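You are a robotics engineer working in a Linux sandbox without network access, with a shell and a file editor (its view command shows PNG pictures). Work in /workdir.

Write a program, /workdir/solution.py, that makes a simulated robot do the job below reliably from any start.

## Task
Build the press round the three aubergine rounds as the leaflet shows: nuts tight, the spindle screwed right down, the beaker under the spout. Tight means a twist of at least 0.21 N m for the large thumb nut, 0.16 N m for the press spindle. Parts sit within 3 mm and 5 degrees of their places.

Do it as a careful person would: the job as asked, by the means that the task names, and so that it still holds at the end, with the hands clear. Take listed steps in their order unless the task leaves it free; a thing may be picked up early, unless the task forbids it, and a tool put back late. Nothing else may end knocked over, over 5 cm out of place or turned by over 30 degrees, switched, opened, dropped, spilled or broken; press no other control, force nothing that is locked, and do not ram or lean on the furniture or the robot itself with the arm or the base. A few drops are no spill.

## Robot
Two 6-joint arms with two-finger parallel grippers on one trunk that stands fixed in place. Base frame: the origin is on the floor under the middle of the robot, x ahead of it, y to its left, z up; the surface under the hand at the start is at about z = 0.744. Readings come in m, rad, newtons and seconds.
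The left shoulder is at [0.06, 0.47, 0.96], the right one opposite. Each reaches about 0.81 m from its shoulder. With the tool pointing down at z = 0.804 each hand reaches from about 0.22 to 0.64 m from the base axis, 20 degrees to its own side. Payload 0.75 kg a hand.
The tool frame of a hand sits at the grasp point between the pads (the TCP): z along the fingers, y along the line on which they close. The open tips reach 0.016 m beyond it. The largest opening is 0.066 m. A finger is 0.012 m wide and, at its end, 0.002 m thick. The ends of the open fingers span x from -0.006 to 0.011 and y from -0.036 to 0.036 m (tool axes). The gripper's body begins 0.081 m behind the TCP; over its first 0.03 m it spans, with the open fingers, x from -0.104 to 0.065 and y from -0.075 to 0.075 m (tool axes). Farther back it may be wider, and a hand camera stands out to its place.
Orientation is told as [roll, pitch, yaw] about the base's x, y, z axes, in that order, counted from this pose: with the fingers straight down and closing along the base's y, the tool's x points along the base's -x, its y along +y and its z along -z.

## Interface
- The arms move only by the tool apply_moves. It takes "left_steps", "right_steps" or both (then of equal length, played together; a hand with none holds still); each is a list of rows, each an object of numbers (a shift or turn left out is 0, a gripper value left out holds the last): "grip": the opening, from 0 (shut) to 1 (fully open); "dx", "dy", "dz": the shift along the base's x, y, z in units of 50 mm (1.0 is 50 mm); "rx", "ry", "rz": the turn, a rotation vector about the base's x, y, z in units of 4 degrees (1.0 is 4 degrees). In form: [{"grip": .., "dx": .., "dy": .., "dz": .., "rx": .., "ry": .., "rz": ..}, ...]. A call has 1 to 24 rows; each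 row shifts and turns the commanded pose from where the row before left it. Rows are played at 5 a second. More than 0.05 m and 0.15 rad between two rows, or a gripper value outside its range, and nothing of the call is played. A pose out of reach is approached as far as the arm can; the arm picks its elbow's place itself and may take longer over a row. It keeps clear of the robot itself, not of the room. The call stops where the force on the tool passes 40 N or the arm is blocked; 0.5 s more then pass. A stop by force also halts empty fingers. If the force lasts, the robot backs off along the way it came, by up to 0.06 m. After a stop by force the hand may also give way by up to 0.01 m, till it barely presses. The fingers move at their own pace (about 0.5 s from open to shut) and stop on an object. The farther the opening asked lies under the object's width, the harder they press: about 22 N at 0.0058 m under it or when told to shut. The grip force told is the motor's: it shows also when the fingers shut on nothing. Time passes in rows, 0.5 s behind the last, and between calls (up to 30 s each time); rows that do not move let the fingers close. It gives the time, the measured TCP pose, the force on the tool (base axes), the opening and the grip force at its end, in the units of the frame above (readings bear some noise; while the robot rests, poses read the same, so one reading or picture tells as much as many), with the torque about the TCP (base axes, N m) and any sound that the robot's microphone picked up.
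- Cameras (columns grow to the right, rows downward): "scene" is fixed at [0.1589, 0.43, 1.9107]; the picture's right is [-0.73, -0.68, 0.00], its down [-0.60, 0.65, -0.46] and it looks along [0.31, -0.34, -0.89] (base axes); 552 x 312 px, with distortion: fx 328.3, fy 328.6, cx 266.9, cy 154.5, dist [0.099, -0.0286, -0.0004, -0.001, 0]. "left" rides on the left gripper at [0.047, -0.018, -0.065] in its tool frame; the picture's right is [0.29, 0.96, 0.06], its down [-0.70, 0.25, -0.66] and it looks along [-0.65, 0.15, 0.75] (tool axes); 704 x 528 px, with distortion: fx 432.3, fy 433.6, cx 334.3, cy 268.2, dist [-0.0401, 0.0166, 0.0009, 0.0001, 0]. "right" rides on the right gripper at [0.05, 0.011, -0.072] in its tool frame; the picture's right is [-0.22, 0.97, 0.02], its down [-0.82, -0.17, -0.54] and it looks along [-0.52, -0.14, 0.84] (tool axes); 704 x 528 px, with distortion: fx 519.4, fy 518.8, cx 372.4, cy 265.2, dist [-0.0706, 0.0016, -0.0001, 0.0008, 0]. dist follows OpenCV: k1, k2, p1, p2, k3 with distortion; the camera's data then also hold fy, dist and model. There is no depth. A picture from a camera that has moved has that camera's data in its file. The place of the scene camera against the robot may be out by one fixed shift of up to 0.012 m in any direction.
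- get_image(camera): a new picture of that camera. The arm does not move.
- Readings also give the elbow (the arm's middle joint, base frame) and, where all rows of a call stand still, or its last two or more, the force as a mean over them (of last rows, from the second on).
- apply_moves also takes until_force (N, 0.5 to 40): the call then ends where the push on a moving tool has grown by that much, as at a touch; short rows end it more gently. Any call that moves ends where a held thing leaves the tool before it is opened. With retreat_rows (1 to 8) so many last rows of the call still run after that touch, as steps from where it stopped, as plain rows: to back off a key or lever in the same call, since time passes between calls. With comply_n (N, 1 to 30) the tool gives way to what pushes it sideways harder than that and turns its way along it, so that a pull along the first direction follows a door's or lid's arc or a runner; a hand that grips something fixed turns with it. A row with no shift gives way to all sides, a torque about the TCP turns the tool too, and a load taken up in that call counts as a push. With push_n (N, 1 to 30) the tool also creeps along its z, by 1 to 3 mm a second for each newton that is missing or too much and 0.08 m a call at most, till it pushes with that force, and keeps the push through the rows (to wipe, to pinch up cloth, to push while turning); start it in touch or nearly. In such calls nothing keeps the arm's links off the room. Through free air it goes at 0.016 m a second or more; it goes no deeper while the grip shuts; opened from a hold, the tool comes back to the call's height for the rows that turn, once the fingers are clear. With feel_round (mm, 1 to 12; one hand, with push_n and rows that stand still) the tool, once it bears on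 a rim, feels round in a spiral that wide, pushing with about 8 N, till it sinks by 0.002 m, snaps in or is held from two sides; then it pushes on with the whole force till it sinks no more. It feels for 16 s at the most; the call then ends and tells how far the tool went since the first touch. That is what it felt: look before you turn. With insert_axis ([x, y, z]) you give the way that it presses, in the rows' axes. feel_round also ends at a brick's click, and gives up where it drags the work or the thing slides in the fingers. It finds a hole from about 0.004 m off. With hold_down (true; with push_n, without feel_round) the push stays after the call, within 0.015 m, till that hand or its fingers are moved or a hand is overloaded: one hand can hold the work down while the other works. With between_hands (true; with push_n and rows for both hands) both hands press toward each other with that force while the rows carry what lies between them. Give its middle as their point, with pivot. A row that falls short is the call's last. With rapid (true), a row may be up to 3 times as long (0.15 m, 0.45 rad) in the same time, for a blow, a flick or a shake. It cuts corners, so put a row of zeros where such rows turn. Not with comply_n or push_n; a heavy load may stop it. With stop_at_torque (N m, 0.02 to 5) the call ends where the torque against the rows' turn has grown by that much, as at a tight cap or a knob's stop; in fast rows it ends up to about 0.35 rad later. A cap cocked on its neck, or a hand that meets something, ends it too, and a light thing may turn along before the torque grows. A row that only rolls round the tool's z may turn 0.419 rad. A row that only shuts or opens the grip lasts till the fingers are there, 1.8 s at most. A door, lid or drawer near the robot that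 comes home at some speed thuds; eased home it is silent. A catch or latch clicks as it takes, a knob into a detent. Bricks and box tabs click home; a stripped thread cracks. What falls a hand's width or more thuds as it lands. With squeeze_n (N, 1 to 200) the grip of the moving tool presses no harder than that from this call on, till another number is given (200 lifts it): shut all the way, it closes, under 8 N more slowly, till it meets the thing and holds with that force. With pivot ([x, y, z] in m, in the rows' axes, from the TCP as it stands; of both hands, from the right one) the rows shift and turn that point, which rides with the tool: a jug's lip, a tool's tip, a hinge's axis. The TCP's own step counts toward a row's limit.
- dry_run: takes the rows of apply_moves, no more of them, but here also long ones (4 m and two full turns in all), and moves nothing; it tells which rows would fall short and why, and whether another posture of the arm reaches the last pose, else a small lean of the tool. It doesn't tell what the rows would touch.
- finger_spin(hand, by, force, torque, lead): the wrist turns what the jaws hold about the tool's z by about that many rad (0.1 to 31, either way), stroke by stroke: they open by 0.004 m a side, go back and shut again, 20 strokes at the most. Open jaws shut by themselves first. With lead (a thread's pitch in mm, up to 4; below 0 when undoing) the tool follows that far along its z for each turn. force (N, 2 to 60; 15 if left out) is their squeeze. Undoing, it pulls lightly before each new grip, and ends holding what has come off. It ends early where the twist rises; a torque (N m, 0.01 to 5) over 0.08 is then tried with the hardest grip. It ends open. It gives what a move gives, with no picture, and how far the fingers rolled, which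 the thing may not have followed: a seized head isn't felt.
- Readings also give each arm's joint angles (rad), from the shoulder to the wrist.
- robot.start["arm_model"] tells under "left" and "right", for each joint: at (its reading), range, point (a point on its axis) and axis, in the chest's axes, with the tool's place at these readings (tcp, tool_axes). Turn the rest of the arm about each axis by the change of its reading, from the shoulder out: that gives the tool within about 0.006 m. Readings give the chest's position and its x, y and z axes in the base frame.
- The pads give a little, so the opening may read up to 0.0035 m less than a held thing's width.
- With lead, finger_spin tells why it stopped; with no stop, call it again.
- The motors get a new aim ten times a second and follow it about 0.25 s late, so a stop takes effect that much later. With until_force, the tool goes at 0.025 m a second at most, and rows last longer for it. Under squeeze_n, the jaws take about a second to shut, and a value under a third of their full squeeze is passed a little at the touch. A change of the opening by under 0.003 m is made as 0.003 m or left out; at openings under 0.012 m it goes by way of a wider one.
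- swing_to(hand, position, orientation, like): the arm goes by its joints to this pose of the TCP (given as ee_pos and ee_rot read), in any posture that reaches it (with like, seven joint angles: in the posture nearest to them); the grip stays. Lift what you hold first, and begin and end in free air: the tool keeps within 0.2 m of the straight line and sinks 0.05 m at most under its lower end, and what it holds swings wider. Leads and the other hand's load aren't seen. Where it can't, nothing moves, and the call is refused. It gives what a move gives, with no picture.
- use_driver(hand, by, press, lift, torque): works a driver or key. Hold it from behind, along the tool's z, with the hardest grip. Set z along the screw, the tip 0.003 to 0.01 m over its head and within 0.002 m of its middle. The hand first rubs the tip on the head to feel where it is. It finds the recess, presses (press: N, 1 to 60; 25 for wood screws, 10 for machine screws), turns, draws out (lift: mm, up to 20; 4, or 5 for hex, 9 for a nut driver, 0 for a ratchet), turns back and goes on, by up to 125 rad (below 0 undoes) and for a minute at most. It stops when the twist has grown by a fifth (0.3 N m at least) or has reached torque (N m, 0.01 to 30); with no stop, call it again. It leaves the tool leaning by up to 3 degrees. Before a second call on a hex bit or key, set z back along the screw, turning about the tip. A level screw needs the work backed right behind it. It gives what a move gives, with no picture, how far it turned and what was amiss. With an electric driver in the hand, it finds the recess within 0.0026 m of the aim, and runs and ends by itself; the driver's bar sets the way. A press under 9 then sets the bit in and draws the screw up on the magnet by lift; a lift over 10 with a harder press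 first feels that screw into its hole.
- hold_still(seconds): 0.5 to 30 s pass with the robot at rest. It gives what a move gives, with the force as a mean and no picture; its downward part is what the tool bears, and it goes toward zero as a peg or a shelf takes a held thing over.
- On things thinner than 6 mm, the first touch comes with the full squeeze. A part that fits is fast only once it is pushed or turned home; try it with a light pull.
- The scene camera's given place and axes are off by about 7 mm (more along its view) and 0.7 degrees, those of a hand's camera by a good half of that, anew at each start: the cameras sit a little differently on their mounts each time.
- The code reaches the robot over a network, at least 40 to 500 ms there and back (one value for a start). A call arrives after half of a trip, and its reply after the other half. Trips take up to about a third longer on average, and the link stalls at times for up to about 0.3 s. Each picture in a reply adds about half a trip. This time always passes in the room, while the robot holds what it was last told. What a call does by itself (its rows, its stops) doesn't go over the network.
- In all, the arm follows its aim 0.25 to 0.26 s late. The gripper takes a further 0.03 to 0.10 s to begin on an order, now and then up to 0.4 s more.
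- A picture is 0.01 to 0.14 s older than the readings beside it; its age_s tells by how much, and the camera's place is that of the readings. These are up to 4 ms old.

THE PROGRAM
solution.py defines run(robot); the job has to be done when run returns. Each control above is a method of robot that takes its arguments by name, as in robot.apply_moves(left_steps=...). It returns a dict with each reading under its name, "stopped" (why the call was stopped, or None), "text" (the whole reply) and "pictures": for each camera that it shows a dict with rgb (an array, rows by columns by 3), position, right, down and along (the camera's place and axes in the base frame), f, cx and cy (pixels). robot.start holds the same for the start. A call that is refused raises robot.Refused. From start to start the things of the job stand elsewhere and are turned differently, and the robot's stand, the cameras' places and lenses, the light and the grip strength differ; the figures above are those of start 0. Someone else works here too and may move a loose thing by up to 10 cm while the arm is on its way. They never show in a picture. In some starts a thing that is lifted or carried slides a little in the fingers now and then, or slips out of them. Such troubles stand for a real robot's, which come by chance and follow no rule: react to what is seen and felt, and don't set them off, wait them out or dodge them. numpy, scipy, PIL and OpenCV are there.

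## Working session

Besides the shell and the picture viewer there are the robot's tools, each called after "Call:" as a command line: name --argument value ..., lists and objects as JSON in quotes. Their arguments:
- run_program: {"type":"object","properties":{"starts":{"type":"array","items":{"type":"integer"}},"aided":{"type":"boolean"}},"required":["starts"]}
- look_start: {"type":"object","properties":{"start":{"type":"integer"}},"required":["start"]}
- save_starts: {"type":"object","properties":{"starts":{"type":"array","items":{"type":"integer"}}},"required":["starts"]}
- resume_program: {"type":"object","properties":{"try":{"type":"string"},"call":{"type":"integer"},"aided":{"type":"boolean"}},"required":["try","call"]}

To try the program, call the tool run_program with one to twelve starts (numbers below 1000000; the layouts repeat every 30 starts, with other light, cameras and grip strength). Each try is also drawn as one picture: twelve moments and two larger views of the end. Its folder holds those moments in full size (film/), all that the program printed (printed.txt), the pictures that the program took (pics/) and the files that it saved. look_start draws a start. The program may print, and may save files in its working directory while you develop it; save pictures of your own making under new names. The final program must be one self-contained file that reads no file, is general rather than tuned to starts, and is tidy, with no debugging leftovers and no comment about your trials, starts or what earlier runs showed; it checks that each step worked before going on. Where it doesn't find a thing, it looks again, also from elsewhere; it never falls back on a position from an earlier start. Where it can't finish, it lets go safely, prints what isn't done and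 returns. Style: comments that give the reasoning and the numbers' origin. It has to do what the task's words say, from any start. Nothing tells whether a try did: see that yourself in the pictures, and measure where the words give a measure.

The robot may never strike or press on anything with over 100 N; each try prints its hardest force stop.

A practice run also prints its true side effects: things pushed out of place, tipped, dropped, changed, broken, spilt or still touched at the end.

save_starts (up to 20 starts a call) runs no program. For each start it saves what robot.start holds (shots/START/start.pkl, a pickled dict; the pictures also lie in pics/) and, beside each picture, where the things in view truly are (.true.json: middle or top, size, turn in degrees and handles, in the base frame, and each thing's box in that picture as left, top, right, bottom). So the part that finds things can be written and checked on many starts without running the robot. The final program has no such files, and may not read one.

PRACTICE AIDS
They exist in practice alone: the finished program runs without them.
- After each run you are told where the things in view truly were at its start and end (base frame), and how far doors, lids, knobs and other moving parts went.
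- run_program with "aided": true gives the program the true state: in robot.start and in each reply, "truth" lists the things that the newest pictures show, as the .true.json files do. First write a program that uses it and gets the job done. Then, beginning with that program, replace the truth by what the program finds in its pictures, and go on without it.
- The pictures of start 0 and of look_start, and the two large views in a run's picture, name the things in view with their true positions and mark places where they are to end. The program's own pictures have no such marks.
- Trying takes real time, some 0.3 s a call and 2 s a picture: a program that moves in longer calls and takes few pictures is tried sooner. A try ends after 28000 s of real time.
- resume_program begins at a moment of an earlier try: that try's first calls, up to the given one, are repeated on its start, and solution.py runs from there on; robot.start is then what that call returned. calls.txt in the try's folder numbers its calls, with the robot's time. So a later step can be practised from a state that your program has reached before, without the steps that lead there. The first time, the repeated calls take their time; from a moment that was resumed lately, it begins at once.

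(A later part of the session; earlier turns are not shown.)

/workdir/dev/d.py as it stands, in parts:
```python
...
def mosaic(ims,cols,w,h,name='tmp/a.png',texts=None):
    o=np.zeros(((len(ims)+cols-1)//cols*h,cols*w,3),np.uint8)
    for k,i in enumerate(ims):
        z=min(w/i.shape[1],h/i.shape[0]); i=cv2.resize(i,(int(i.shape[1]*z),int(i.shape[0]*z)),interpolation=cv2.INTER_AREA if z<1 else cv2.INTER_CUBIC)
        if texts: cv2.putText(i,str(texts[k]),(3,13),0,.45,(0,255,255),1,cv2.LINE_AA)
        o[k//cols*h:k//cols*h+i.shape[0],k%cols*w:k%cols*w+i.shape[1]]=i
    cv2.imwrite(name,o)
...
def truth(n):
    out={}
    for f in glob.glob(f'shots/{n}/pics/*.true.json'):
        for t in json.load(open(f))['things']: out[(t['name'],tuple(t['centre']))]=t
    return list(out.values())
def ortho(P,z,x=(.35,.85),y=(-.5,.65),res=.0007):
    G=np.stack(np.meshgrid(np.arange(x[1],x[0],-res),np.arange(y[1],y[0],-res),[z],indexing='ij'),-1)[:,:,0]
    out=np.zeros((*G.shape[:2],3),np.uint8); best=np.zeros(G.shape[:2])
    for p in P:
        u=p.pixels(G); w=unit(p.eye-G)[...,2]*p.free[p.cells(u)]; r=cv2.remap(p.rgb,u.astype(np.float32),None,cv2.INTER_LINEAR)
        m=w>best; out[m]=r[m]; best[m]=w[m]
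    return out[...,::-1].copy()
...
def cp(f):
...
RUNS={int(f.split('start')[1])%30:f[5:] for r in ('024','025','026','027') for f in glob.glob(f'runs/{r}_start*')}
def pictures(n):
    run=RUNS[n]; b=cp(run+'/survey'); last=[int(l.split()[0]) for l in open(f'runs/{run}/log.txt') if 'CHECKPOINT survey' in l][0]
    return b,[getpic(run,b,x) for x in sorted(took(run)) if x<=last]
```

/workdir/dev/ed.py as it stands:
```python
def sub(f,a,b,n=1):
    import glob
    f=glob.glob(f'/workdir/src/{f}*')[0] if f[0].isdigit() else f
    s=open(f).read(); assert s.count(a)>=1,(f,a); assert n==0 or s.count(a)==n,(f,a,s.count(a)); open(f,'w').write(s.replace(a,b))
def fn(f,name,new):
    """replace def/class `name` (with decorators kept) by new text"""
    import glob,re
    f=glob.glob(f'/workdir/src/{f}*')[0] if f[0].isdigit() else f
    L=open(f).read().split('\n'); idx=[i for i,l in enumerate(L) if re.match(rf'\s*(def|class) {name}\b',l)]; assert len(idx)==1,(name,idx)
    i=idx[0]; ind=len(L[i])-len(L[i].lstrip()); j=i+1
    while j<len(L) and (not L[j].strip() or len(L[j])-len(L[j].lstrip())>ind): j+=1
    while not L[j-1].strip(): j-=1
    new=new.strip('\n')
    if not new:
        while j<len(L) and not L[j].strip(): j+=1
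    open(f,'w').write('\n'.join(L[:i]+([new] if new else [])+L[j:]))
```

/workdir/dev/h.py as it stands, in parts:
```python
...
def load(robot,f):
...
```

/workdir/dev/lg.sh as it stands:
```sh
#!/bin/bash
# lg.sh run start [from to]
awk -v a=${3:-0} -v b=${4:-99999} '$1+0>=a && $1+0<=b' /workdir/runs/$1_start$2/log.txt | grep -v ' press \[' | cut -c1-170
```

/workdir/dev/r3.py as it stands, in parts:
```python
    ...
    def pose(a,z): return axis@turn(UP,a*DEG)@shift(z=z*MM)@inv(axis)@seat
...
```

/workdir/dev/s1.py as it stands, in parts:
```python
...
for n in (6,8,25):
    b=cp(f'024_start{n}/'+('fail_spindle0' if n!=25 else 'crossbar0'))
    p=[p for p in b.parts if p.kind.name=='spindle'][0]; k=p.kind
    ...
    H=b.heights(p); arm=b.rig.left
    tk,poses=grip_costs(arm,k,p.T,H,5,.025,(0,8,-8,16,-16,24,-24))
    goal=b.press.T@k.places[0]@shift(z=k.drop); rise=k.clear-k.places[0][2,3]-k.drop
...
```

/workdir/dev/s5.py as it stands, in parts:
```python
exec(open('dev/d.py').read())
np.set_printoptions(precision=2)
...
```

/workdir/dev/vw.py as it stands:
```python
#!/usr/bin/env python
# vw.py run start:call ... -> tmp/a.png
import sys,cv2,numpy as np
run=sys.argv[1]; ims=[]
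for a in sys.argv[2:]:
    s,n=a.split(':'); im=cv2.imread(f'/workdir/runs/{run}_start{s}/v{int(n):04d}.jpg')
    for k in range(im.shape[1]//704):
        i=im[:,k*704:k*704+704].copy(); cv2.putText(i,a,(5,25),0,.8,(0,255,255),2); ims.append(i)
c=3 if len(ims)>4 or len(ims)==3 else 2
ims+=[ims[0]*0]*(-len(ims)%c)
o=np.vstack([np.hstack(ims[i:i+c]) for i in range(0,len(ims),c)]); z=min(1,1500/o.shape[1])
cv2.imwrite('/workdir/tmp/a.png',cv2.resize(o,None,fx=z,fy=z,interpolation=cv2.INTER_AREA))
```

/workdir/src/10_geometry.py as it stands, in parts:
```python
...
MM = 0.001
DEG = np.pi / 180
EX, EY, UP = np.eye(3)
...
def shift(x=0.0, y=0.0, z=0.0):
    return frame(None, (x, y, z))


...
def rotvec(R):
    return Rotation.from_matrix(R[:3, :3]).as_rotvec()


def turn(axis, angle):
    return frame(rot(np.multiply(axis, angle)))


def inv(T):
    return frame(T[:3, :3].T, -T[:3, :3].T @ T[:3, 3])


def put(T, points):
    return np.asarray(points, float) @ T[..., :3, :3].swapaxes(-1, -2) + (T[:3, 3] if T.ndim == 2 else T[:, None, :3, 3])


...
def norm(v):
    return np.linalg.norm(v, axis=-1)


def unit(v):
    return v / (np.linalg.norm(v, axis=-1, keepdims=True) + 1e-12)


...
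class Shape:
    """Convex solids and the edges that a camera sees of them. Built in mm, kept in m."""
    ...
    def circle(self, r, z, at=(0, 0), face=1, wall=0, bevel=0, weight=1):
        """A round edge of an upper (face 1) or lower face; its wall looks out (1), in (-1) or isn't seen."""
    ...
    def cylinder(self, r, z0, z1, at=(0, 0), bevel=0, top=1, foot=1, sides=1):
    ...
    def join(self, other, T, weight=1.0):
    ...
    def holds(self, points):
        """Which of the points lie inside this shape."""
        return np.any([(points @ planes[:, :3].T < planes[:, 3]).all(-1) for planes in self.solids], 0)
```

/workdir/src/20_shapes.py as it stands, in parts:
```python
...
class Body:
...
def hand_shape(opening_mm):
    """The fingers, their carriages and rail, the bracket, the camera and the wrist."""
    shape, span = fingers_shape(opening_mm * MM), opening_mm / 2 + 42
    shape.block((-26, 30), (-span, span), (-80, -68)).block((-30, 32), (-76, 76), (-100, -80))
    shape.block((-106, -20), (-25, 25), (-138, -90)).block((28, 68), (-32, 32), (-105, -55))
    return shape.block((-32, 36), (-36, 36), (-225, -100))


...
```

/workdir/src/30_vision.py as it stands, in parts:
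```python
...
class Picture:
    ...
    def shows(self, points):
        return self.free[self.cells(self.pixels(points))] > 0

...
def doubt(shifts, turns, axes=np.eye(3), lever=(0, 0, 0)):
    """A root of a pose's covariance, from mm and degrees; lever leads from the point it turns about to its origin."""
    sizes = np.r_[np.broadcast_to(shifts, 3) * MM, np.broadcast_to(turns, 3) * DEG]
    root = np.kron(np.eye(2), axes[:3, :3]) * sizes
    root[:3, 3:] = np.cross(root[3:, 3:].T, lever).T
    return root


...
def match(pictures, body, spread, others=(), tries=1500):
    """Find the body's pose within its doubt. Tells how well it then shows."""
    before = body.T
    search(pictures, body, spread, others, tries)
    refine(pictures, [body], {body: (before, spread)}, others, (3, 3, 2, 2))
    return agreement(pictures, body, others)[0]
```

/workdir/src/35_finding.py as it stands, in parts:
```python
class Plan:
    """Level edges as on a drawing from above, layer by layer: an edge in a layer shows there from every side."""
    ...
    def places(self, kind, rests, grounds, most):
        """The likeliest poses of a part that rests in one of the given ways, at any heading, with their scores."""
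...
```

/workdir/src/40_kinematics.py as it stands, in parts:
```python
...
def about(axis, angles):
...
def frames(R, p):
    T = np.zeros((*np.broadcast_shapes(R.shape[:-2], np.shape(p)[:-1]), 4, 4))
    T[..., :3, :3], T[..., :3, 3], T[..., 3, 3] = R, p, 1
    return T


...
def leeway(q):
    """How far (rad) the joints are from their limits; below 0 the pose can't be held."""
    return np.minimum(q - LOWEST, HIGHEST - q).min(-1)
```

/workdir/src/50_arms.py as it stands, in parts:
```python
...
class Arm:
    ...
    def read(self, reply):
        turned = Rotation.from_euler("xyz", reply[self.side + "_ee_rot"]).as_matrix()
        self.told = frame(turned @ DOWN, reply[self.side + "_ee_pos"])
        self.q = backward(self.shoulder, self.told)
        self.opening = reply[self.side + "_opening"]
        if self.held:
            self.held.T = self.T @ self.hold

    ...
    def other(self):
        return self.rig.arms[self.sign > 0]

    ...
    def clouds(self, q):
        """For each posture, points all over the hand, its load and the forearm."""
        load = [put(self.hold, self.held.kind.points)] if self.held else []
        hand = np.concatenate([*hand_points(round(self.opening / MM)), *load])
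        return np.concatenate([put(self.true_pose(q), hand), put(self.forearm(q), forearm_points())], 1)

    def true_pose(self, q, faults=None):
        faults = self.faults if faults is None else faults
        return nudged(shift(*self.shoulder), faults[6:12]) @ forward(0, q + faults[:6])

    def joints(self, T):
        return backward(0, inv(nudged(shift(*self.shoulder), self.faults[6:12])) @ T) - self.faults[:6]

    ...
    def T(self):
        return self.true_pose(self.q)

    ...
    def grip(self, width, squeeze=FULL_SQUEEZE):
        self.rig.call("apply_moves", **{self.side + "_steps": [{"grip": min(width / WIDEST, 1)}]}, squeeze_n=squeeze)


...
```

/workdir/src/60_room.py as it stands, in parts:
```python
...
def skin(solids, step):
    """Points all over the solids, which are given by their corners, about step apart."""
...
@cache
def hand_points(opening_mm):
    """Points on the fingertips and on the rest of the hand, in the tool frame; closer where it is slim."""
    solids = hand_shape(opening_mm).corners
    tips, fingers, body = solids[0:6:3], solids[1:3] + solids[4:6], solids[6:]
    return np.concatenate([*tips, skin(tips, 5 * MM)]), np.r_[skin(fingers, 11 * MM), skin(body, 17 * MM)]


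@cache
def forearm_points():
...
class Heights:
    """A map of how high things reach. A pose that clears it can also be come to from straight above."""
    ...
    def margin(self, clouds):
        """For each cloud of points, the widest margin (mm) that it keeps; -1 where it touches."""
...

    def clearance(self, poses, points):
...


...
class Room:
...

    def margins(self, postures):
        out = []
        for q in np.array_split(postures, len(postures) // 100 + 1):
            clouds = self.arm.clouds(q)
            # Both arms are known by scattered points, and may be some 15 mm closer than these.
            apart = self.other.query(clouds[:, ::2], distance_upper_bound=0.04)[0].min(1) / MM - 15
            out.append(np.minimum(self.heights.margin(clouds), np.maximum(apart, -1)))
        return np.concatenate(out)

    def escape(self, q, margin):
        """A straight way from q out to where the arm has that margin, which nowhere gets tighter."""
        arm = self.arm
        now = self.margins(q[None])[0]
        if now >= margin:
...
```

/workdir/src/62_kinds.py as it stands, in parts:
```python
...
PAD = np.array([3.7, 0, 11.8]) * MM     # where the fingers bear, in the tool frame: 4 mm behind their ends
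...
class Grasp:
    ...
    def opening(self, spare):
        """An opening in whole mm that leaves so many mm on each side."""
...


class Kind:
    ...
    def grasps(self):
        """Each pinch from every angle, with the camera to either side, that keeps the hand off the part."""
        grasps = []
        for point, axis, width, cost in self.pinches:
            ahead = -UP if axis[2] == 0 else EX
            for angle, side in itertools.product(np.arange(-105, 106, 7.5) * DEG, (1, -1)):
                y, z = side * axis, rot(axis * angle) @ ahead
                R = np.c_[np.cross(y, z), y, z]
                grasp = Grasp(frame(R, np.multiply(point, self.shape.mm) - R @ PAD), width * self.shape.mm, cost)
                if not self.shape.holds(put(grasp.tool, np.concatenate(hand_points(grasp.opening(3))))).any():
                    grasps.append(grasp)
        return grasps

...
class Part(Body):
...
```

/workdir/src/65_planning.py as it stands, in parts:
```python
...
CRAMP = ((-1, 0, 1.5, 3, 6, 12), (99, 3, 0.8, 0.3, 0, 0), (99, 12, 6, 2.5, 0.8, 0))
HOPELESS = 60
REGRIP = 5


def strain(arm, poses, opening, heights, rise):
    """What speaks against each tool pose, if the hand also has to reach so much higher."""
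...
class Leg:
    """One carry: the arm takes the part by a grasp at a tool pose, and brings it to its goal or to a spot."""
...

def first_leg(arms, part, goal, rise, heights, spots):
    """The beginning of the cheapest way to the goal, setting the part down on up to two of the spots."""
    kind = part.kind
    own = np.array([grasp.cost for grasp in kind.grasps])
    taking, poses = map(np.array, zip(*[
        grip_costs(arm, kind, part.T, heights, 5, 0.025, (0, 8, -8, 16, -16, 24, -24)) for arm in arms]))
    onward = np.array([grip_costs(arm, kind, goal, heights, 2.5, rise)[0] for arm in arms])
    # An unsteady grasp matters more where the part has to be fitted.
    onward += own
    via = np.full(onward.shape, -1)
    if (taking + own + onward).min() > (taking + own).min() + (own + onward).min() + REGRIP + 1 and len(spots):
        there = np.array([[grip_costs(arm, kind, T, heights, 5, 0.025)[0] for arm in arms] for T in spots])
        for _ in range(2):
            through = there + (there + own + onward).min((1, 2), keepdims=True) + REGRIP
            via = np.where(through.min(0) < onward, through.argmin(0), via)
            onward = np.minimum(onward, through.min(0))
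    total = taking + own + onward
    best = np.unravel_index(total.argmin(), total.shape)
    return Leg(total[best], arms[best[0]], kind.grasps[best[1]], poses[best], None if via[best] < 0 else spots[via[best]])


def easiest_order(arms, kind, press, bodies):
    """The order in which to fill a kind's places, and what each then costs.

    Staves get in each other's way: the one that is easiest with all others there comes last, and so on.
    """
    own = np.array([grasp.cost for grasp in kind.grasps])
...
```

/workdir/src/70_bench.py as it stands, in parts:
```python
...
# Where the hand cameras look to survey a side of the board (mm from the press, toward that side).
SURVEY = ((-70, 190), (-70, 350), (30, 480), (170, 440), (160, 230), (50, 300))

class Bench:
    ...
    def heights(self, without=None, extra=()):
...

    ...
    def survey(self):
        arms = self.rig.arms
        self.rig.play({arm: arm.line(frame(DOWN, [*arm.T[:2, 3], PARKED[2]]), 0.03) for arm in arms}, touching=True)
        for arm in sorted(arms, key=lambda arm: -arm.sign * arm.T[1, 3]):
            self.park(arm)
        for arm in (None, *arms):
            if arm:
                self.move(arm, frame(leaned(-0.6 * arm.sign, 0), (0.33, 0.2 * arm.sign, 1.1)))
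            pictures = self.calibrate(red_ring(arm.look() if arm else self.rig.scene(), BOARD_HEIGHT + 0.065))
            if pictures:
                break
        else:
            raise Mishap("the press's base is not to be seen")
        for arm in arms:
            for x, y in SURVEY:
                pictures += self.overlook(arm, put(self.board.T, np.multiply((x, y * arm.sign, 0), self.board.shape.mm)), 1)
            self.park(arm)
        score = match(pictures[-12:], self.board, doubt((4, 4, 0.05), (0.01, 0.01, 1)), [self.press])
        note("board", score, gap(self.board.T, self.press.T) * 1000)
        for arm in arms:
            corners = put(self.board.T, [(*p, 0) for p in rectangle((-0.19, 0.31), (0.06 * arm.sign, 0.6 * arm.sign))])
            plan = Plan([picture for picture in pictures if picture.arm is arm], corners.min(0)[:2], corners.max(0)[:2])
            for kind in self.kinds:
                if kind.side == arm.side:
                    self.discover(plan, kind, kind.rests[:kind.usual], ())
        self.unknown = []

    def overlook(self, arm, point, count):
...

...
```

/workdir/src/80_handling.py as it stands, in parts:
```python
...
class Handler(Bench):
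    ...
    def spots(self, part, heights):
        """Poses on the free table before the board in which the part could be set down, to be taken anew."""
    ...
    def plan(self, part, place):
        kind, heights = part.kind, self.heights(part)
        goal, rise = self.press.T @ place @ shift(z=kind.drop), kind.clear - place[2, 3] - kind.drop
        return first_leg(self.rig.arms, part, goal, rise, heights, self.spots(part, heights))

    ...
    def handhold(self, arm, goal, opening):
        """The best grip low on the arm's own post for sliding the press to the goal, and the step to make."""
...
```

View /workdir/tmp/a.png

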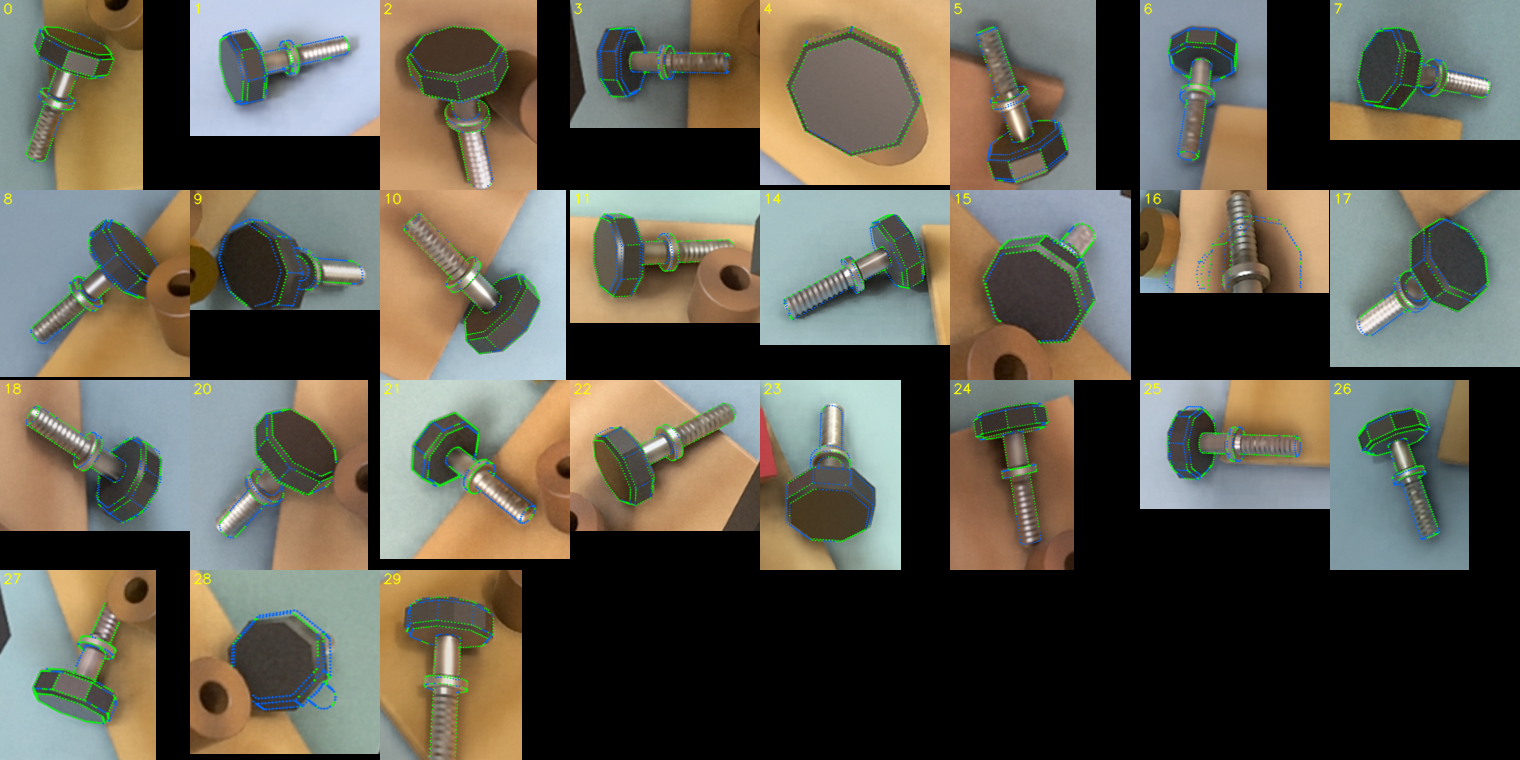

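```bash
cd /workdir && cat > dev/s6.py <<'E'
exec(open('dev/d.py').read())
np.set_printoptions(precision=0)
ims=[];tx=[]
for n in range(30):
    b,P=pictures(n); s=b.board.shape.mm
    st=Body(Shape(s/MM,1.5).cylinder(16.7,0,38.6).circle(6.7,38.6),b.board.T@shift(140.7*s,344.6*s)); Q=[q for q in P if q.shows(st.T[:3,3])][-5:]
    sc=match(Q,st,doubt((12,12,.1),.01),[],6000); print(n,put(inv(b.board.T),st.T[:3,3])[:2]/s,round(float(sc),2),end='; ')
    if n in (11,12,13,16,17,21,28,4):
        c=put(b.board.T,[.17,.3,0]); ims.append(ortho([q for q in P if q.arm.side=='left'],b.table+.015,(c[0]-.15,c[0]+.15),(c[1]-.28,c[1]+.26),.0011)); tx.append(n)
    if n==11:
        c=put(b.board.T,[.17,-.35,0]); ims.append(ortho([q for q in P if q.arm.side=='right'],b.table+.015,(c[0]-.15,c[0]+.15),(c[1]-.28,c[1]+.26),.0011)); tx.append(n)
mosaic(ims,3,500,280,texts=tx)
E
python dev/s6.py
```

```text
0 [140. 345.] 0.62; 1 [141. 344.] 0.68; 2 [141. 345.] 0.62; 3 [141. 344.] 0.56; 4 [140. 344.] 0.4; 5 [141. 345.] 0.62; 6 [140. 345.] 0.72; 7 [140. 344.] 0.69; 8 [141. 345.] 0.64; 9 [141. 344.] 0.59; 10 [140. 346.] 0.61; 11 [140. 344.] 0.64; 12 [141. 345.] 0.71; 13 [140. 344.] 0.65; 14 [140. 345.] 0.64; 15 [141. 345.] 0.63; 16 [140. 345.] 0.69; 17 [141. 344.] 0.6; 18 [141. 345.] 0.65; 19 [141. 347.] 0.47; 20 [140. 345.] 0.7; 21 [141. 345.] 0.6; 22 [140. 345.] 0.62; 23 [141. 345.] 0.63; 24 [141. 345.] 0.69; 25 [140. 344.] 0.7; 26 [140. 346.] 0.67; 27 [140. 345.] 0.67; 28 [141. 346.] 0.72; 29 [141. 345.] 0.66; 
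```

View /workdir/tmp/a.png

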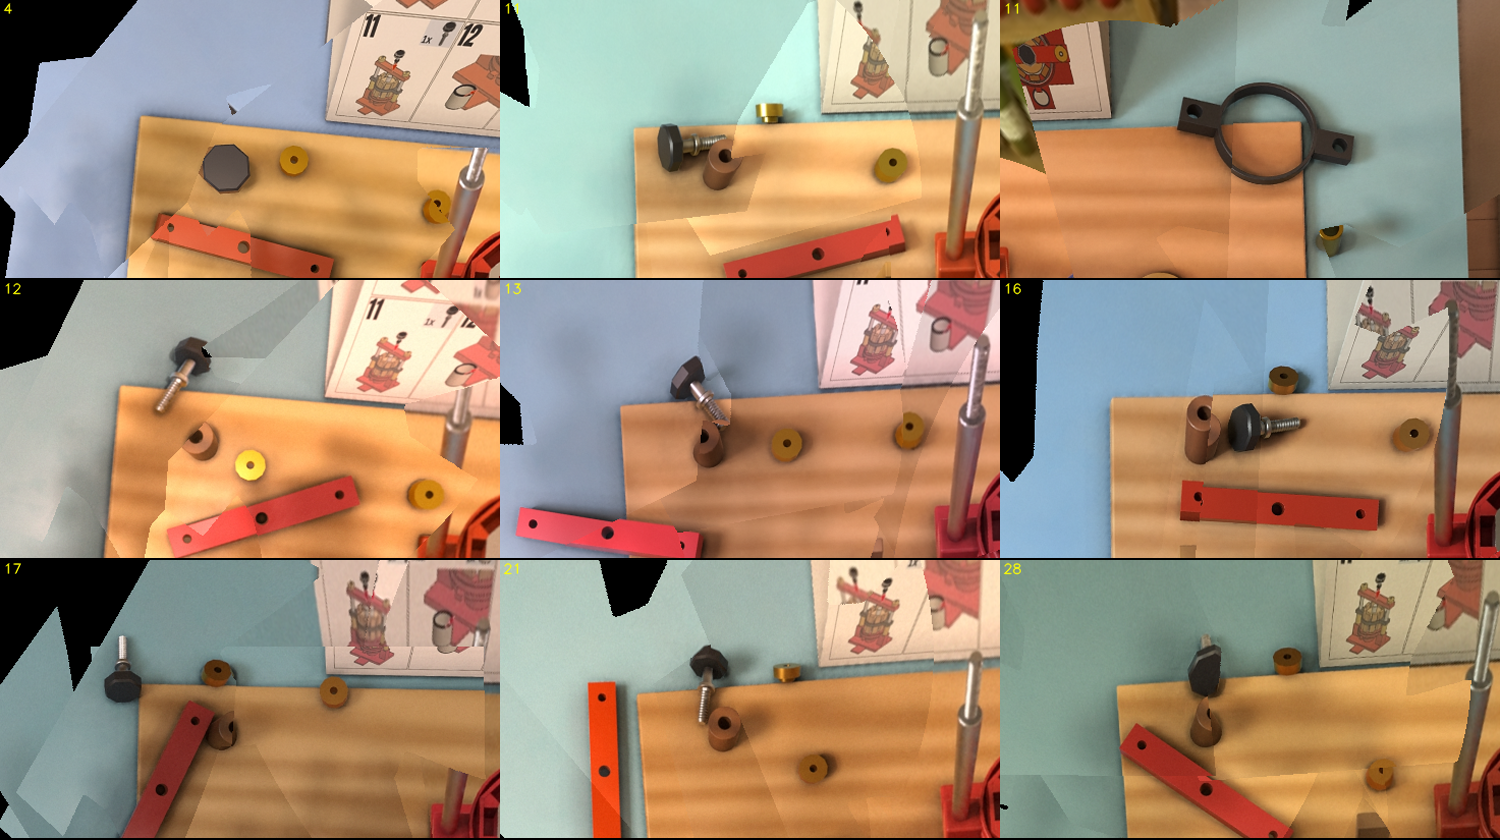

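```bash
cd /workdir && python -c "
import cv2
a=cv2.imread('runs/020_start0/film.png'); print(a.shape); cv2.imwrite('tmp/a.png',a[int(a.shape[0]*.55):])"; ls runs/020_start0/ runs/020_start0/film | head -60 | tr '\n' ' '; python -c "
import json,glob
f=glob.glob('shots/0/pics/*scene*.true.json')[0]; j=json.load(open(f)); print({k:(v if k!='things' else v[3]) for k,v in j.items()})"
```

```text
(1000, 1280, 3)
runs/020_start0/: calls.txt cp_crossbar0.pkl cp_end.pkl cp_mouth.pkl cp_slid.pkl cp_survey.pkl film film.png log.txt pics printed.txt solution.py trace.txt truth.txt v0089.jpg v0104.jpg v0114.jpg v0124.jpg v0131.jpg v0147.jpg v0154.jpg v0156.jpg v0161.jpg v0172.jpg v0191.jpg  runs/020_start0/film: 00_0s.png 01_12s.png 02_42s.png 03_69s.png 04_87s.png 05_134s.png 06_158s.png 07_200s.png 08_234s.png 09_277s.png 10_345s.png 11_386s.png {'time_s': 0.0, 'things': {'name': 'post sleeve', 'centre': [0.552, -0.322, 0.779], 'size': [0.024, 0.024, 0.047], 'yaw': 158.0, 'tilt': 0, 'foot_top_z': [0.756, 0.803], 'box': [320, 100, 327, 111]}}
```

View /workdir/tmp/a.png

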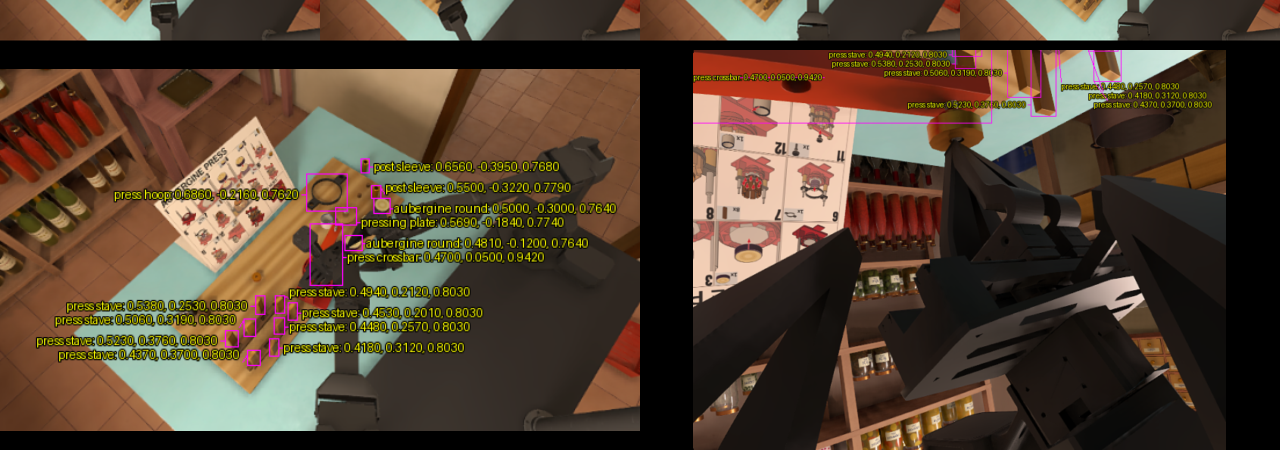

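```bash
cd /workdir && cat dev/th.py | head -12; cat > dev/s7.py <<'E'
exec(open('dev/d.py').read())
import re,ast
np.set_printoptions(precision=1)
for n,name in ((6,'fail_spindle0'),(11,'spindle0t')):
    last={}
    for l in open(f'runs/024_start{n}/truth.txt'):
        c,t=l.split(' ',1); t=ast.literal_eval(t)
        if 'stave' in t['name']:
            key=tuple(np.round(np.array(t['centre'])*100))
            if all(norm(np.subtract(t['centre'],v))>.006 for v in last.values()):
                last[len(last)]=t['centre']
                if len(last)>8: print(n,c,t['centre'],t['tilt'])
    b=cp(f'024_start{n}/{name}'); arm=b.rig.left
    T,step=b.handhold(arm,b.board.T@shift(-.012),36)
    H=Heights([o for o in b.bodies if o not in b.built],b.table)
    print(n,[int(H.clearance((shift(*step*k)@T)[None],hand_points(15)[1])[0]) for k in np.linspace(0,1,11)])
E
python dev/s7.py; dev/lg.sh 024 11 285 310 | cut -c1-110
```

```text
#!/usr/bin/env python
# th.py run start name from to : changes in truth
import sys,numpy as np
run,s,name,a,b=sys.argv[1:6]; seen=[]; tol=float(sys.argv[6]) if len(sys.argv)>6 else 1.5
for l in open(f'/workdir/runs/{run}_start{s}/truth.txt'):
    n,d=l.split(' ',1)
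    if name not in d or int(n)>int(b) or int(n)<int(a)-15: continue
    d=eval(d); k=np.r_[np.array(d['centre'])*1000,d.get('tilt',0)]
    if not any(abs(k-o).max()<tol for o in seen):
        seen.append(k)
        if int(n)>=int(a): print(n,d['name'].split()[-1],d['centre'],'yaw',d.get('yaw'),'tilt',d.get('tilt'))
6 170 [0.515, 0.187, 0.796] 6
6 170 [0.516, 0.243, 0.796] 0
6 170 [0.527, 0.353, 0.796] 0
6 170 [0.573, 0.182, 0.796] 0
6 170 [0.556, 0.226, 0.796] 0
6 170 [0.562, 0.287, 0.796] 0
6 170 [0.589, 0.347, 0.796] 0
6 171 [0.527, 0.297, 0.796] 0
6 171 [0.533, 0.352, 0.796] 0
6 171 [0.568, 0.285, 0.796] 0
6 171 [0.595, 0.346, 0.796] 0
6 [0, -1, 0, -1, -1, -1, 0, -1, -1, -1, 1]
11 100 [0.555, 0.253, 0.781] 90
11 [3, 3, 3, -1, -1, 0, 0, 6, 6, 12, 6]
285 1024s followed spindle [0.4  0.37 0.39] [  -0.75   -0.38    0.76  -12.98   25.76 -149.75] v0285.jpg
285 1024s checked 0.762 1.651 [-0.83 -0.1   0.76] 
285 1024s CHECKPOINT spindle0t 
288 1035s handhold left [ 0.37 -0.44 -0.82] 0.040 [ 0.31  0.39  2.48 -2.95 -5.43 -0.15] 
292 1075s handhold right [ 0.14  0.81 -0.57] 0.333 [ 1.12  0.08 -1.47 -3.66 -3.68 -1.77] 
295 1107s slid [ 97.47 -15.21   0.    48.78 -21.38  -0.  ] [101.2  -13.18  -0.01  51.89 -22.63  -0.02] [([-26.
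296 1111s slid [ 99.97 -15.01   0.    50.3  -21.11  -0.  ] [101.2  -13.18  -0.01  51.89 -22.63  -0.02] [([-25.
297 1114s slid [ 99.97 -15.04   0.    50.17 -20.9   -0.  ] [101.2  -13.18  -0.01  51.89 -22.63  -0.02] [([8.8,
307 1140s CHECKPOINT back 
```

```bash
cd /workdir && dev/lg.sh 024 11 63 104 | cut -c1-130; python dev/th.py 024 11 stave 63 104; python dev/th.py 024 11 crossbar 15 101;  python - <<'E'
exec(open('dev/d.py').read())
print([(t['name'][-6:],t['centre'],t['yaw']) for t in truth(11) if 'cross' in t['name'] or 'stave' in t['name'] and t['centre'][0]>.53])
E
python dev/vw.py 024 11:$(ls runs/024_start11/v*.jpg | head -1 | sed -E 's/.*v0*([0-9]+).jpg/\1/')
```

```text
65 216s handhold left [ 0.66 -0.24 -0.71] 0.049 [ 0.01  0.34 -1.97  1.78 -1.88 -0.24] 
69 223s handhold right [ 0.14  0.81 -0.57] 0.171 [ 0.71 -0.27 -1.65 -5.16  4.83  1.41] 
72 247s slid [-111.26   14.47    0.    -62.96   21.31   -0.  ] [-116.98   10.85   -0.01  -64.51   21.37   -0.03] [([18.8, -12.7, -
73 250s slid [-115.55   13.78    0.    -64.72   21.83    0.  ] [-116.98   10.85   -0.01  -64.51   21.37   -0.03] [([16.6, -11.6, -
74 253s slid [-115.58   13.74    0.    -64.68   21.73   -0.  ] [-116.98   10.85   -0.01  -64.51   21.37   -0.03] [([6.2, -8.9, -9.
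85 279s CHECKPOINT slid 
92 297s followed crossbar [0.78] [-0.42 -0.14 -0.41 -5.43 -6.3  -2.11] v0092.jpg
92 297s glance 0.713 341.363 
94 302s plan crossbar left 7.286 30.355 [ 0.    0.38 -0.92] [ 0.09 -0.37 -0.92] False 
95 303s glance 0.752 152.554 
97 309s at grasp [  4.88  -0.35   9.42  -9.6  -17.09  11.16] 
98 312s gripped 29.800 30.355 [  4.98  -0.45   9.32  -9.59 -17.09  11.17] 
99 317s turn 1.109 
96 stave [0.533, 0.266, 0.808] yaw -92.0 tilt 3
99 stave [0.536, 0.265, 0.808] yaw -92.0 tilt 6
100 stave [0.555, 0.253, 0.781] yaw -105.0 tilt 90
98 crossbar [0.62, 0.271, 0.768] yaw 106.0 tilt 0
99 crossbar [0.612, 0.274, 0.769] yaw 105.0 tilt 1
100 crossbar [0.497, 0.063, 0.995] yaw 110.0 tilt 2
[(' stave', [0.557, 0.214, 0.808], 92.0), (' stave', [0.531, 0.266, 0.808], -91.0), (' stave', [0.533, 0.32, 0.808], 94.0), (' stave', [0.551, 0.384, 0.808], 92.0), ('ossbar', [0.616, 0.27, 0.768], 105.0)]
```

View /workdir/tmp/a.png

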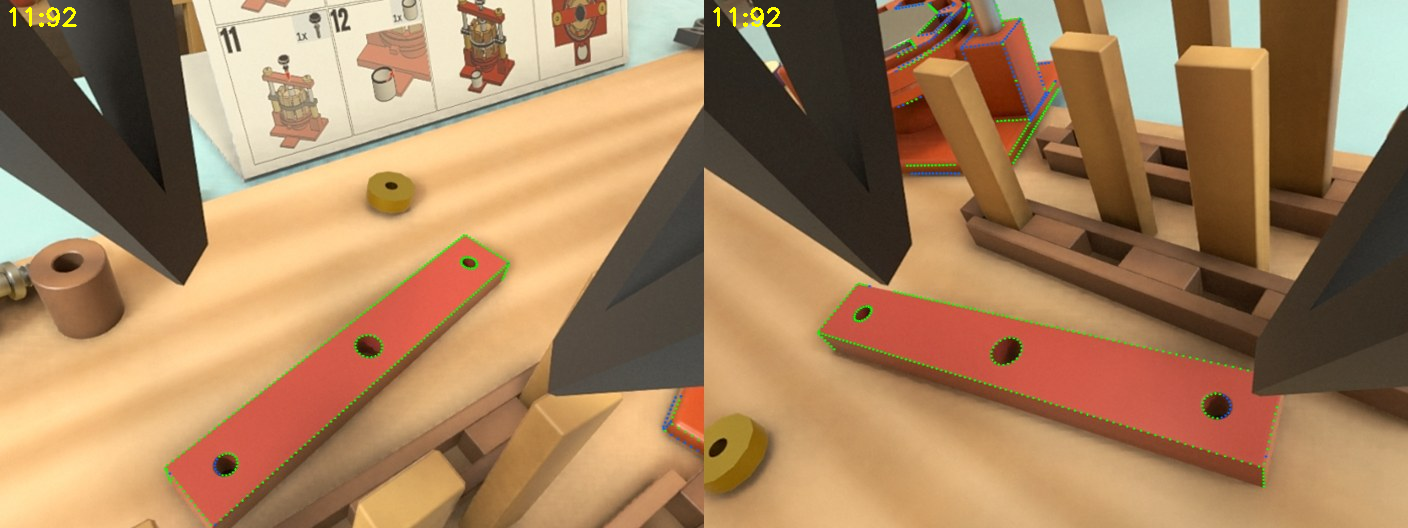

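```bash
cd /workdir && cat > dev/s8.py <<'E'
exec(open('dev/d.py').read())
b=cp('024_start11/slid'); p=[p for p in b.parts if p.kind.name=='crossbar'][0]
leg=b.plan(p,p.kind.places[0]); print(leg.cost,leg.pose[:3,2]); H=b.heights(p); o=leg.grasp.opening(5)
for i,c in enumerate(hand_shape(o).corners): print(i,[int(H.clearance(leg.pose[None],skin([c],s*MM))[0]) for s in (17,7,3)],end='; ')
E
python dev/s8.py
```

```text
7.28240042550386 [-0.0358 -0.3985 -0.9165]
0 [0, 0, 0]; 1 [12, 12, 12]; 2 [21, 21, 21]; 3 [6, 6, 6]; 4 [12, 12, 12]; 5 [12, 12, 12]; 6 [12, 12, 12]; 7 [-1, -1, -1]; 8 [21, 21, 21]; 9 [12, 12, 12]; 10 [21, 21, 21]; 
```

```bash
cd /workdir
cat > tmp/e.py <<'E'
exec(open('dev/ed.py').read())
# A: fine clearance
fn('60','hand_points','''
def hand_points(opening_mm):
    """Points in the tool frame: on the fingertips, sparsely on the rest of the hand, and densely on that."""
    solids = hand_shape(opening_mm).corners
    tips, fingers, body = solids[0:6:3], solids[1:3] + solids[4:6], solids[6:]
    return (np.concatenate([*tips, skin(tips, 5 * MM)]), np.r_[skin(fingers, 14 * MM), skin(body, 17 * MM)],
            np.concatenate([skin([solid], 7 * MM) for solid in fingers + body]))
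''')
fn('60','clearance','''
    def clearance(self, poses, points, denser=None):
        """The margin that the points keep at each pose. Where it is tight, the denser points decide."""
        batches = np.array_split(poses, len(poses) * len(points) // 100000 + 1)
        kept = np.concatenate([self.margin(put(T, points)) for T in batches])
        if denser is not None:
            tight = (0 <= kept) & (kept < self.MARGINS[-1])
            kept[tight] = self.clearance(poses[tight], denser)
        return kept
''')
fn('60','margins','''
    def margins(self, postures):
        out, dense = [], hand_points(round(self.arm.opening / MM))[2]
        for q in np.array_split(postures, len(postures) // 100 + 1):
            clouds = self.arm.clouds(q)
            kept = self.heights.margin(clouds)
            tight = (0 <= kept) & (kept < Heights.MARGINS[-1])
            kept[tight] = np.minimum(kept[tight], self.heights.clearance(self.arm.true_pose(q[tight]), dense))
            # Both arms are known by scattered points, and may be some 15 mm closer than these.
            apart = self.other.query(clouds[:, ::2], distance_upper_bound=0.04)[0].min(1) / MM - 15
            out.append(np.minimum(kept, np.maximum(apart, -1)))
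        return np.concatenate(out)
''')
sub('50','np.concatenate([*hand_points(round(self.opening / MM)), *load])','np.concatenate([*hand_points(round(self.opening / MM))[:2], *load])')
sub('62','np.concatenate(hand_points(grasp.opening(3)))','np.concatenate(hand_points(grasp.opening(3))[:2])')
sub('62','np.arange(-105, 106, 7.5) * DEG, (1, -1)','np.arange(-widest, widest + 1, 7.5) * DEG, (1, -1)')
sub('62','''        grasps = []
''','''        grasps, widest = [], 105 if len(self.likes) > self.spins else 172.5
''')
# B: planning
fn('65','strain','''
def strain(arm, poses, opening, heights, rise, limit=HOPELESS):
    """What speaks against each tool pose, if the hand also has to reach so much higher; exact up to the limit."""
    q = arm.joints(poses)
    room = np.minimum(leeway(q), leeway(arm.joints(shift(z=rise) @ poses)))
    lean = np.arccos(np.clip(-poses[..., 2, 2], -1, 1))
    cost = 3 * np.clip(1 - room / 0.25, 0, 1) ** 2 + 0.7 * lean ** 2 + 0.2 * q[..., 3] ** 2 + 0.03 * q[..., 5] ** 2
    # Closing askew, one finger comes first and shoves the part.
    cost += 4 * abs(poses[..., 2, 1]) + 99 * (room < 0) + 99 * (lean > 92 * DEG)
    points = hand_points(opening)
    for clouds, prices in zip((points[:1], points[1:]), CRAMP[1:]):
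        worth = cost < limit
        cost[worth] += np.interp(heights.clearance(poses[worth], *clouds), CRAMP[0], prices)
    return cost
''')
fn('65','grip_costs','''
def grip_costs(arm, kind, T, heights, spare, rise, slants=((0, 0),)):
    """For each of the kind's grasps on a part at T: the least cost, and that tool pose."""
    square = T @ kind.likes @ np.array([grasp.tool for grasp in kind.grasps])[:, None]
    pads, hinges = square[..., :3, :] @ np.r_[PAD, 1], unit(np.cross(square[..., :3, 1], UP))
    openings = np.array([grasp.opening(spare) for grasp in kind.grasps])
    costs, poses = np.full(len(square), 99.0), square[:, 0].copy()
    for tilt, yaw in slants:
        price = abs(tilt) / 4 + abs(yaw) / 2.5
        R = Rotation.from_rotvec(hinges.reshape(-1, 3) * tilt * DEG).as_matrix().reshape(*hinges.shape, 3)
        R = about(2, yaw * DEG) @ R @ square[..., :3, :3]
        options = frames(R, pads - R @ PAD + UP * abs(tilt) * 0.1 * MM)
        for opening in set(openings):
            these = np.flatnonzero(openings == opening)
            limits = np.minimum(costs[these], HOPELESS) - price
            for k, row, limit in zip(these, strain(arm, options[these], opening, heights, rise, limits[:, None]), limits):
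                pose = options[k, row.argmin()]
                if row.min() < limit and not (price and kind.shape.holds(put(inv(T) @ pose, hand_points(opening)[0])).any()):
                    costs[k], poses[k] = row.min() + price, pose
    return costs, poses
''')
fn('65','first_leg','''
def first_leg(arms, part, goal, rise, heights, spots):
    """The beginning of the cheapest way to the goal, setting the part down on up to two of the spots."""
    kind = part.kind
    own = np.array([grasp.cost for grasp in kind.grasps])

    def take(slants):
        costs, poses = zip(*[grip_costs(arm, kind, part.T, heights, 5, 0.025, slants) for arm in arms])
        return np.array(costs) + own, np.array(poses)

    # An unsteady grasp counts again where the part has to be fitted.
    onward = np.array([grip_costs(arm, kind, goal, heights, 2.5, rise)[0] for arm in arms]) + own
    taking, poses = take(SLANTS[:1])
    if (taking + onward).min() > onward.min() + 4:
        taking, poses = take(SLANTS)
    via = np.full(onward.shape, -1)
    if (taking + onward).min() > taking.min() + (own + onward).min() + REGRIP + 1 and len(spots):
        there = np.array([[grip_costs(arm, kind, T, heights, 5, 0.025)[0] for arm in arms] for T in spots])
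        for _ in range(2):
            through = there + (there + own + onward).min((1, 2), keepdims=True) + REGRIP
            via = np.where(through.min(0) < onward, through.argmin(0), via)
            onward = np.minimum(onward, through.min(0))
    total = taking + onward
    best = np.unravel_index(total.argmin(), total.shape)
    return Leg(total[best], arms[best[0]], kind.grasps[best[1]], poses[best], None if via[best] < 0 else spots[via[best]])
''')
sub('65','REGRIP = 5\n','''REGRIP = 5
# A part at the edge of reach can be taken at a slant (degrees of tilt and turn); it then tips into the closing grip.
SLANTS = sorted(itertools.product(range(-24, 25, 8), range(-36, 37, 12)), key=lambda slant: abs(slant[0]) + abs(slant[1]))
''')
# C: survey
sub('70','''SURVEY = ((-70, 190), (-70, 350), (30, 480), (170, 440), (160, 230), (50, 300))''',
 '''SURVEY = ((-70, 170, 50), (-90, 270, 70), (-70, 380, 70), (-10, 330, 70), (40, 490, 0), (170, 480, 0), (230, 370, 0),
          (190, 260, 0), (140, 150, 0), (60, 270, 0), (140, 360, 0))''')
sub('70','''            for x, y in SURVEY:
                pictures += self.overlook(arm, put(self.board.T, np.multiply((x, y * arm.sign, 0), self.board.shape.mm)), 1)
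''','''            for point in put(self.board.T, np.multiply(SURVEY, (1, arm.sign, 1)) * self.board.shape.mm):
                pictures += self.overlook(arm, point, 1)
''')
sub('70','match(pictures[-12:], self.board','match(pictures[-2 * len(SURVEY)::2], self.board')
sub('70','''Plan([picture for picture in pictures if picture.arm is arm], corners''','''Plan([picture for picture in pictures if picture.arm is arm][-13:], corners''')
E
python tmp/e.py; cat > dev/s9.py <<'E'
exec(open('dev/d.py').read())
np.set_printoptions(precision=2)
def note(*a,**k): pass
for n in map(int,sys.argv[1:]):
    b=cp(RUNS[n]+'/survey'); s=b.board.shape.mm
    b.press.T=b.board.T@shift(-92*s,15*s)@turn(UP,10*DEG)
    b.parts=[p for p in b.parts if p.kind.pitch]
    for k in b.kinds[:6]:
        for pl in k.places: q=Part(k,b.press.T@pl); q.place=pl; b.parts.append(q)
    out=[]
    for k in b.kinds[6:8]:
        for p,pl in zip([p for p in b.parts if p.kind is k],k.places):
            t=time.time(); leg=b.plan(p,pl); A=p.T@k.likes@leg.grasp.tool; sl=min(norm(rotvec(a[:3,:3].T@leg.pose[:3,:3])) for a in A)/DEG
            out.append(f"{k.name[-3:]} d{norm((p.middle-leg.arm.shoulder)[:2]):.3f} c{leg.cost:.1f} {leg.arm.side[0]} w{leg.grasp.width*1000:.0f} sl{sl:.0f} {'RG' if leg.spot is not None else ''} {time.time()-t:.0f}s")
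            p.T=b.press.T@pl; p.place=pl
    print(n,' | '.join(out),flush=True)
E
(python dev/s9.py $(seq 0 2 29) > tmp/p0.txt 2>&1 & python dev/s9.py $(seq 1 2 29) > tmp/p1.txt 2>&1; wait); sort -n tmp/p0.txt tmp/p1.txt
```

```text
0 nut d0.631 c0.5 l w29 sl0  0s | nut d0.648 c1.3 l w29 sl0  0s | dle d0.641 c7.0 l w38 sl8  1s
1 nut d0.632 c0.6 l w29 sl0  0s | nut d0.690 c2.0 l w29 sl0  0s | dle d0.724 c17.3 l w39 sl12  1s
2 nut d0.646 c1.5 l w30 sl0  0s | nut d0.715 c4.4 l w30 sl0  0s | dle d0.639 c1.2 l w40 sl0  0s
3 nut d0.606 c0.5 l w29 sl0  0s | nut d0.643 c0.7 l w29 sl0  0s | dle d0.651 c11.0 l w38 sl0 RG 1s
4 nut d0.712 c99.1 l w29 sl0  0s | nut d0.740 c99.0 r w29 sl0  0s | dle d0.661 c0.9 l w38 sl0  0s
5 nut d0.611 c1.8 l w30 sl0  0s | nut d0.613 c0.5 l w30 sl0  0s | dle d0.577 c2.3 l w39 sl0  0s
6 nut d0.680 c9.2 l w28 sl8  0s | nut d0.715 c4.5 l w28 sl0  0s | dle d0.688 c10.5 l w37 sl0 RG 1s
7 nut d0.714 c3.6 l w28 sl0  0s | nut d1.005 c99.0 r w28 sl0  0s | dle d0.647 c1.3 l w38 sl0  0s
8 nut d0.722 c5.6 l w29 sl0  0s | nut d0.605 c3.3 l w29 sl0  0s | dle d0.710 c16.0 l w38 sl24  0s
9 nut d0.678 c8.7 l w28 sl8  0s | nut d0.560 c4.0 l w28 sl0  0s | dle d0.728 c10.5 l w38 sl12  0s
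10 nut d0.705 c3.7 l w30 sl0  0s | nut d0.709 c8.6 l w30 sl12  0s | dle d0.645 c8.3 l w39 sl8  0s
11 nut d0.707 c2.3 l w29 sl0  0s | dle d0.674 c6.6 l w38 sl8  0s
12 nut d0.654 c1.0 l w30 sl0  0s | nut d0.698 c2.3 l w30 sl0  0s
13 nut d0.644 c0.8 l w30 sl0  0s | nut d0.714 c2.8 l w30 sl0  0s
14 nut d0.656 c0.8 l w29 sl0  0s | nut d0.679 c1.7 l w29 sl0  0s | dle d0.656 c9.5 l w39 sl16  0s
15 nut d0.641 c0.7 l w29 sl0  0s | nut d0.674 c1.7 l w29 sl0  0s | dle d0.691 c3.0 l w39 sl0  0s
16 nut d0.687 c1.6 l w30 sl0  0s | nut d0.716 c99.1 l w30 sl0  0s | dle d0.675 c1.5 l w40 sl0  0s
17 nut d0.702 c3.2 l w28 sl0  0s | dle d0.693 c1.6 l w38 sl0  0s
18 nut d0.645 c0.7 l w29 sl0  0s | nut d0.649 c1.7 l w29 sl0  0s | dle d0.673 c14.0 l w11 sl0 RG 1s
19 nut d0.627 c0.6 l w28 sl0  0s | nut d0.691 c2.4 l w28 sl0  0s
20 nut d0.566 c0.2 l w30 sl0  0s | nut d0.683 c1.3 l w30 sl0  0s | dle d0.637 c4.0 l w39 sl0  0s
21 nut d0.581 c0.4 l w28 sl0  0s | dle d0.631 c9.5 l w38 sl0 RG 1s
22 nut d0.589 c2.5 l w29 sl0  0s | nut d0.621 c0.5 l w29 sl0  0s | dle d0.559 c2.7 l w38 sl0  0s
23 nut d0.681 c1.3 l w30 sl0  0s | nut d0.667 c1.2 l w30 sl0  0s | dle d0.685 c15.4 l w40 sl24  0s
24 nut d0.705 c2.7 l w29 sl0  0s | nut d0.663 c1.6 l w29 sl0  0s | dle d0.645 c6.5 l w39 sl8  0s
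25 nut d0.685 c1.2 l w30 sl0  0s | nut d0.709 c14.6 l w30 sl12  0s | dle d0.690 c12.0 l w12 sl0 RG 1s
26 nut d0.707 c2.9 l w28 sl0  0s | nut d1.062 c99.1 r w28 sl0  0s | dle d0.714 c16.8 l w11 sl8 RG 1s
27 nut d0.682 c1.3 l w29 sl0  0s | nut d0.707 c3.3 l w29 sl0  0s | dle d0.708 c16.0 l w39 sl8 RG 1s
28 nut d0.621 c0.5 l w30 sl0  0s | nut d1.031 c99.1 r w30 sl0  0s | dle d0.682 c4.4 l w40 sl0  0s
29 nut d0.567 c0.3 l w29 sl0  0s | nut d0.581 c0.6 l w29 sl0  0s | dle d0.556 c3.7 l w39 sl0  0s
```

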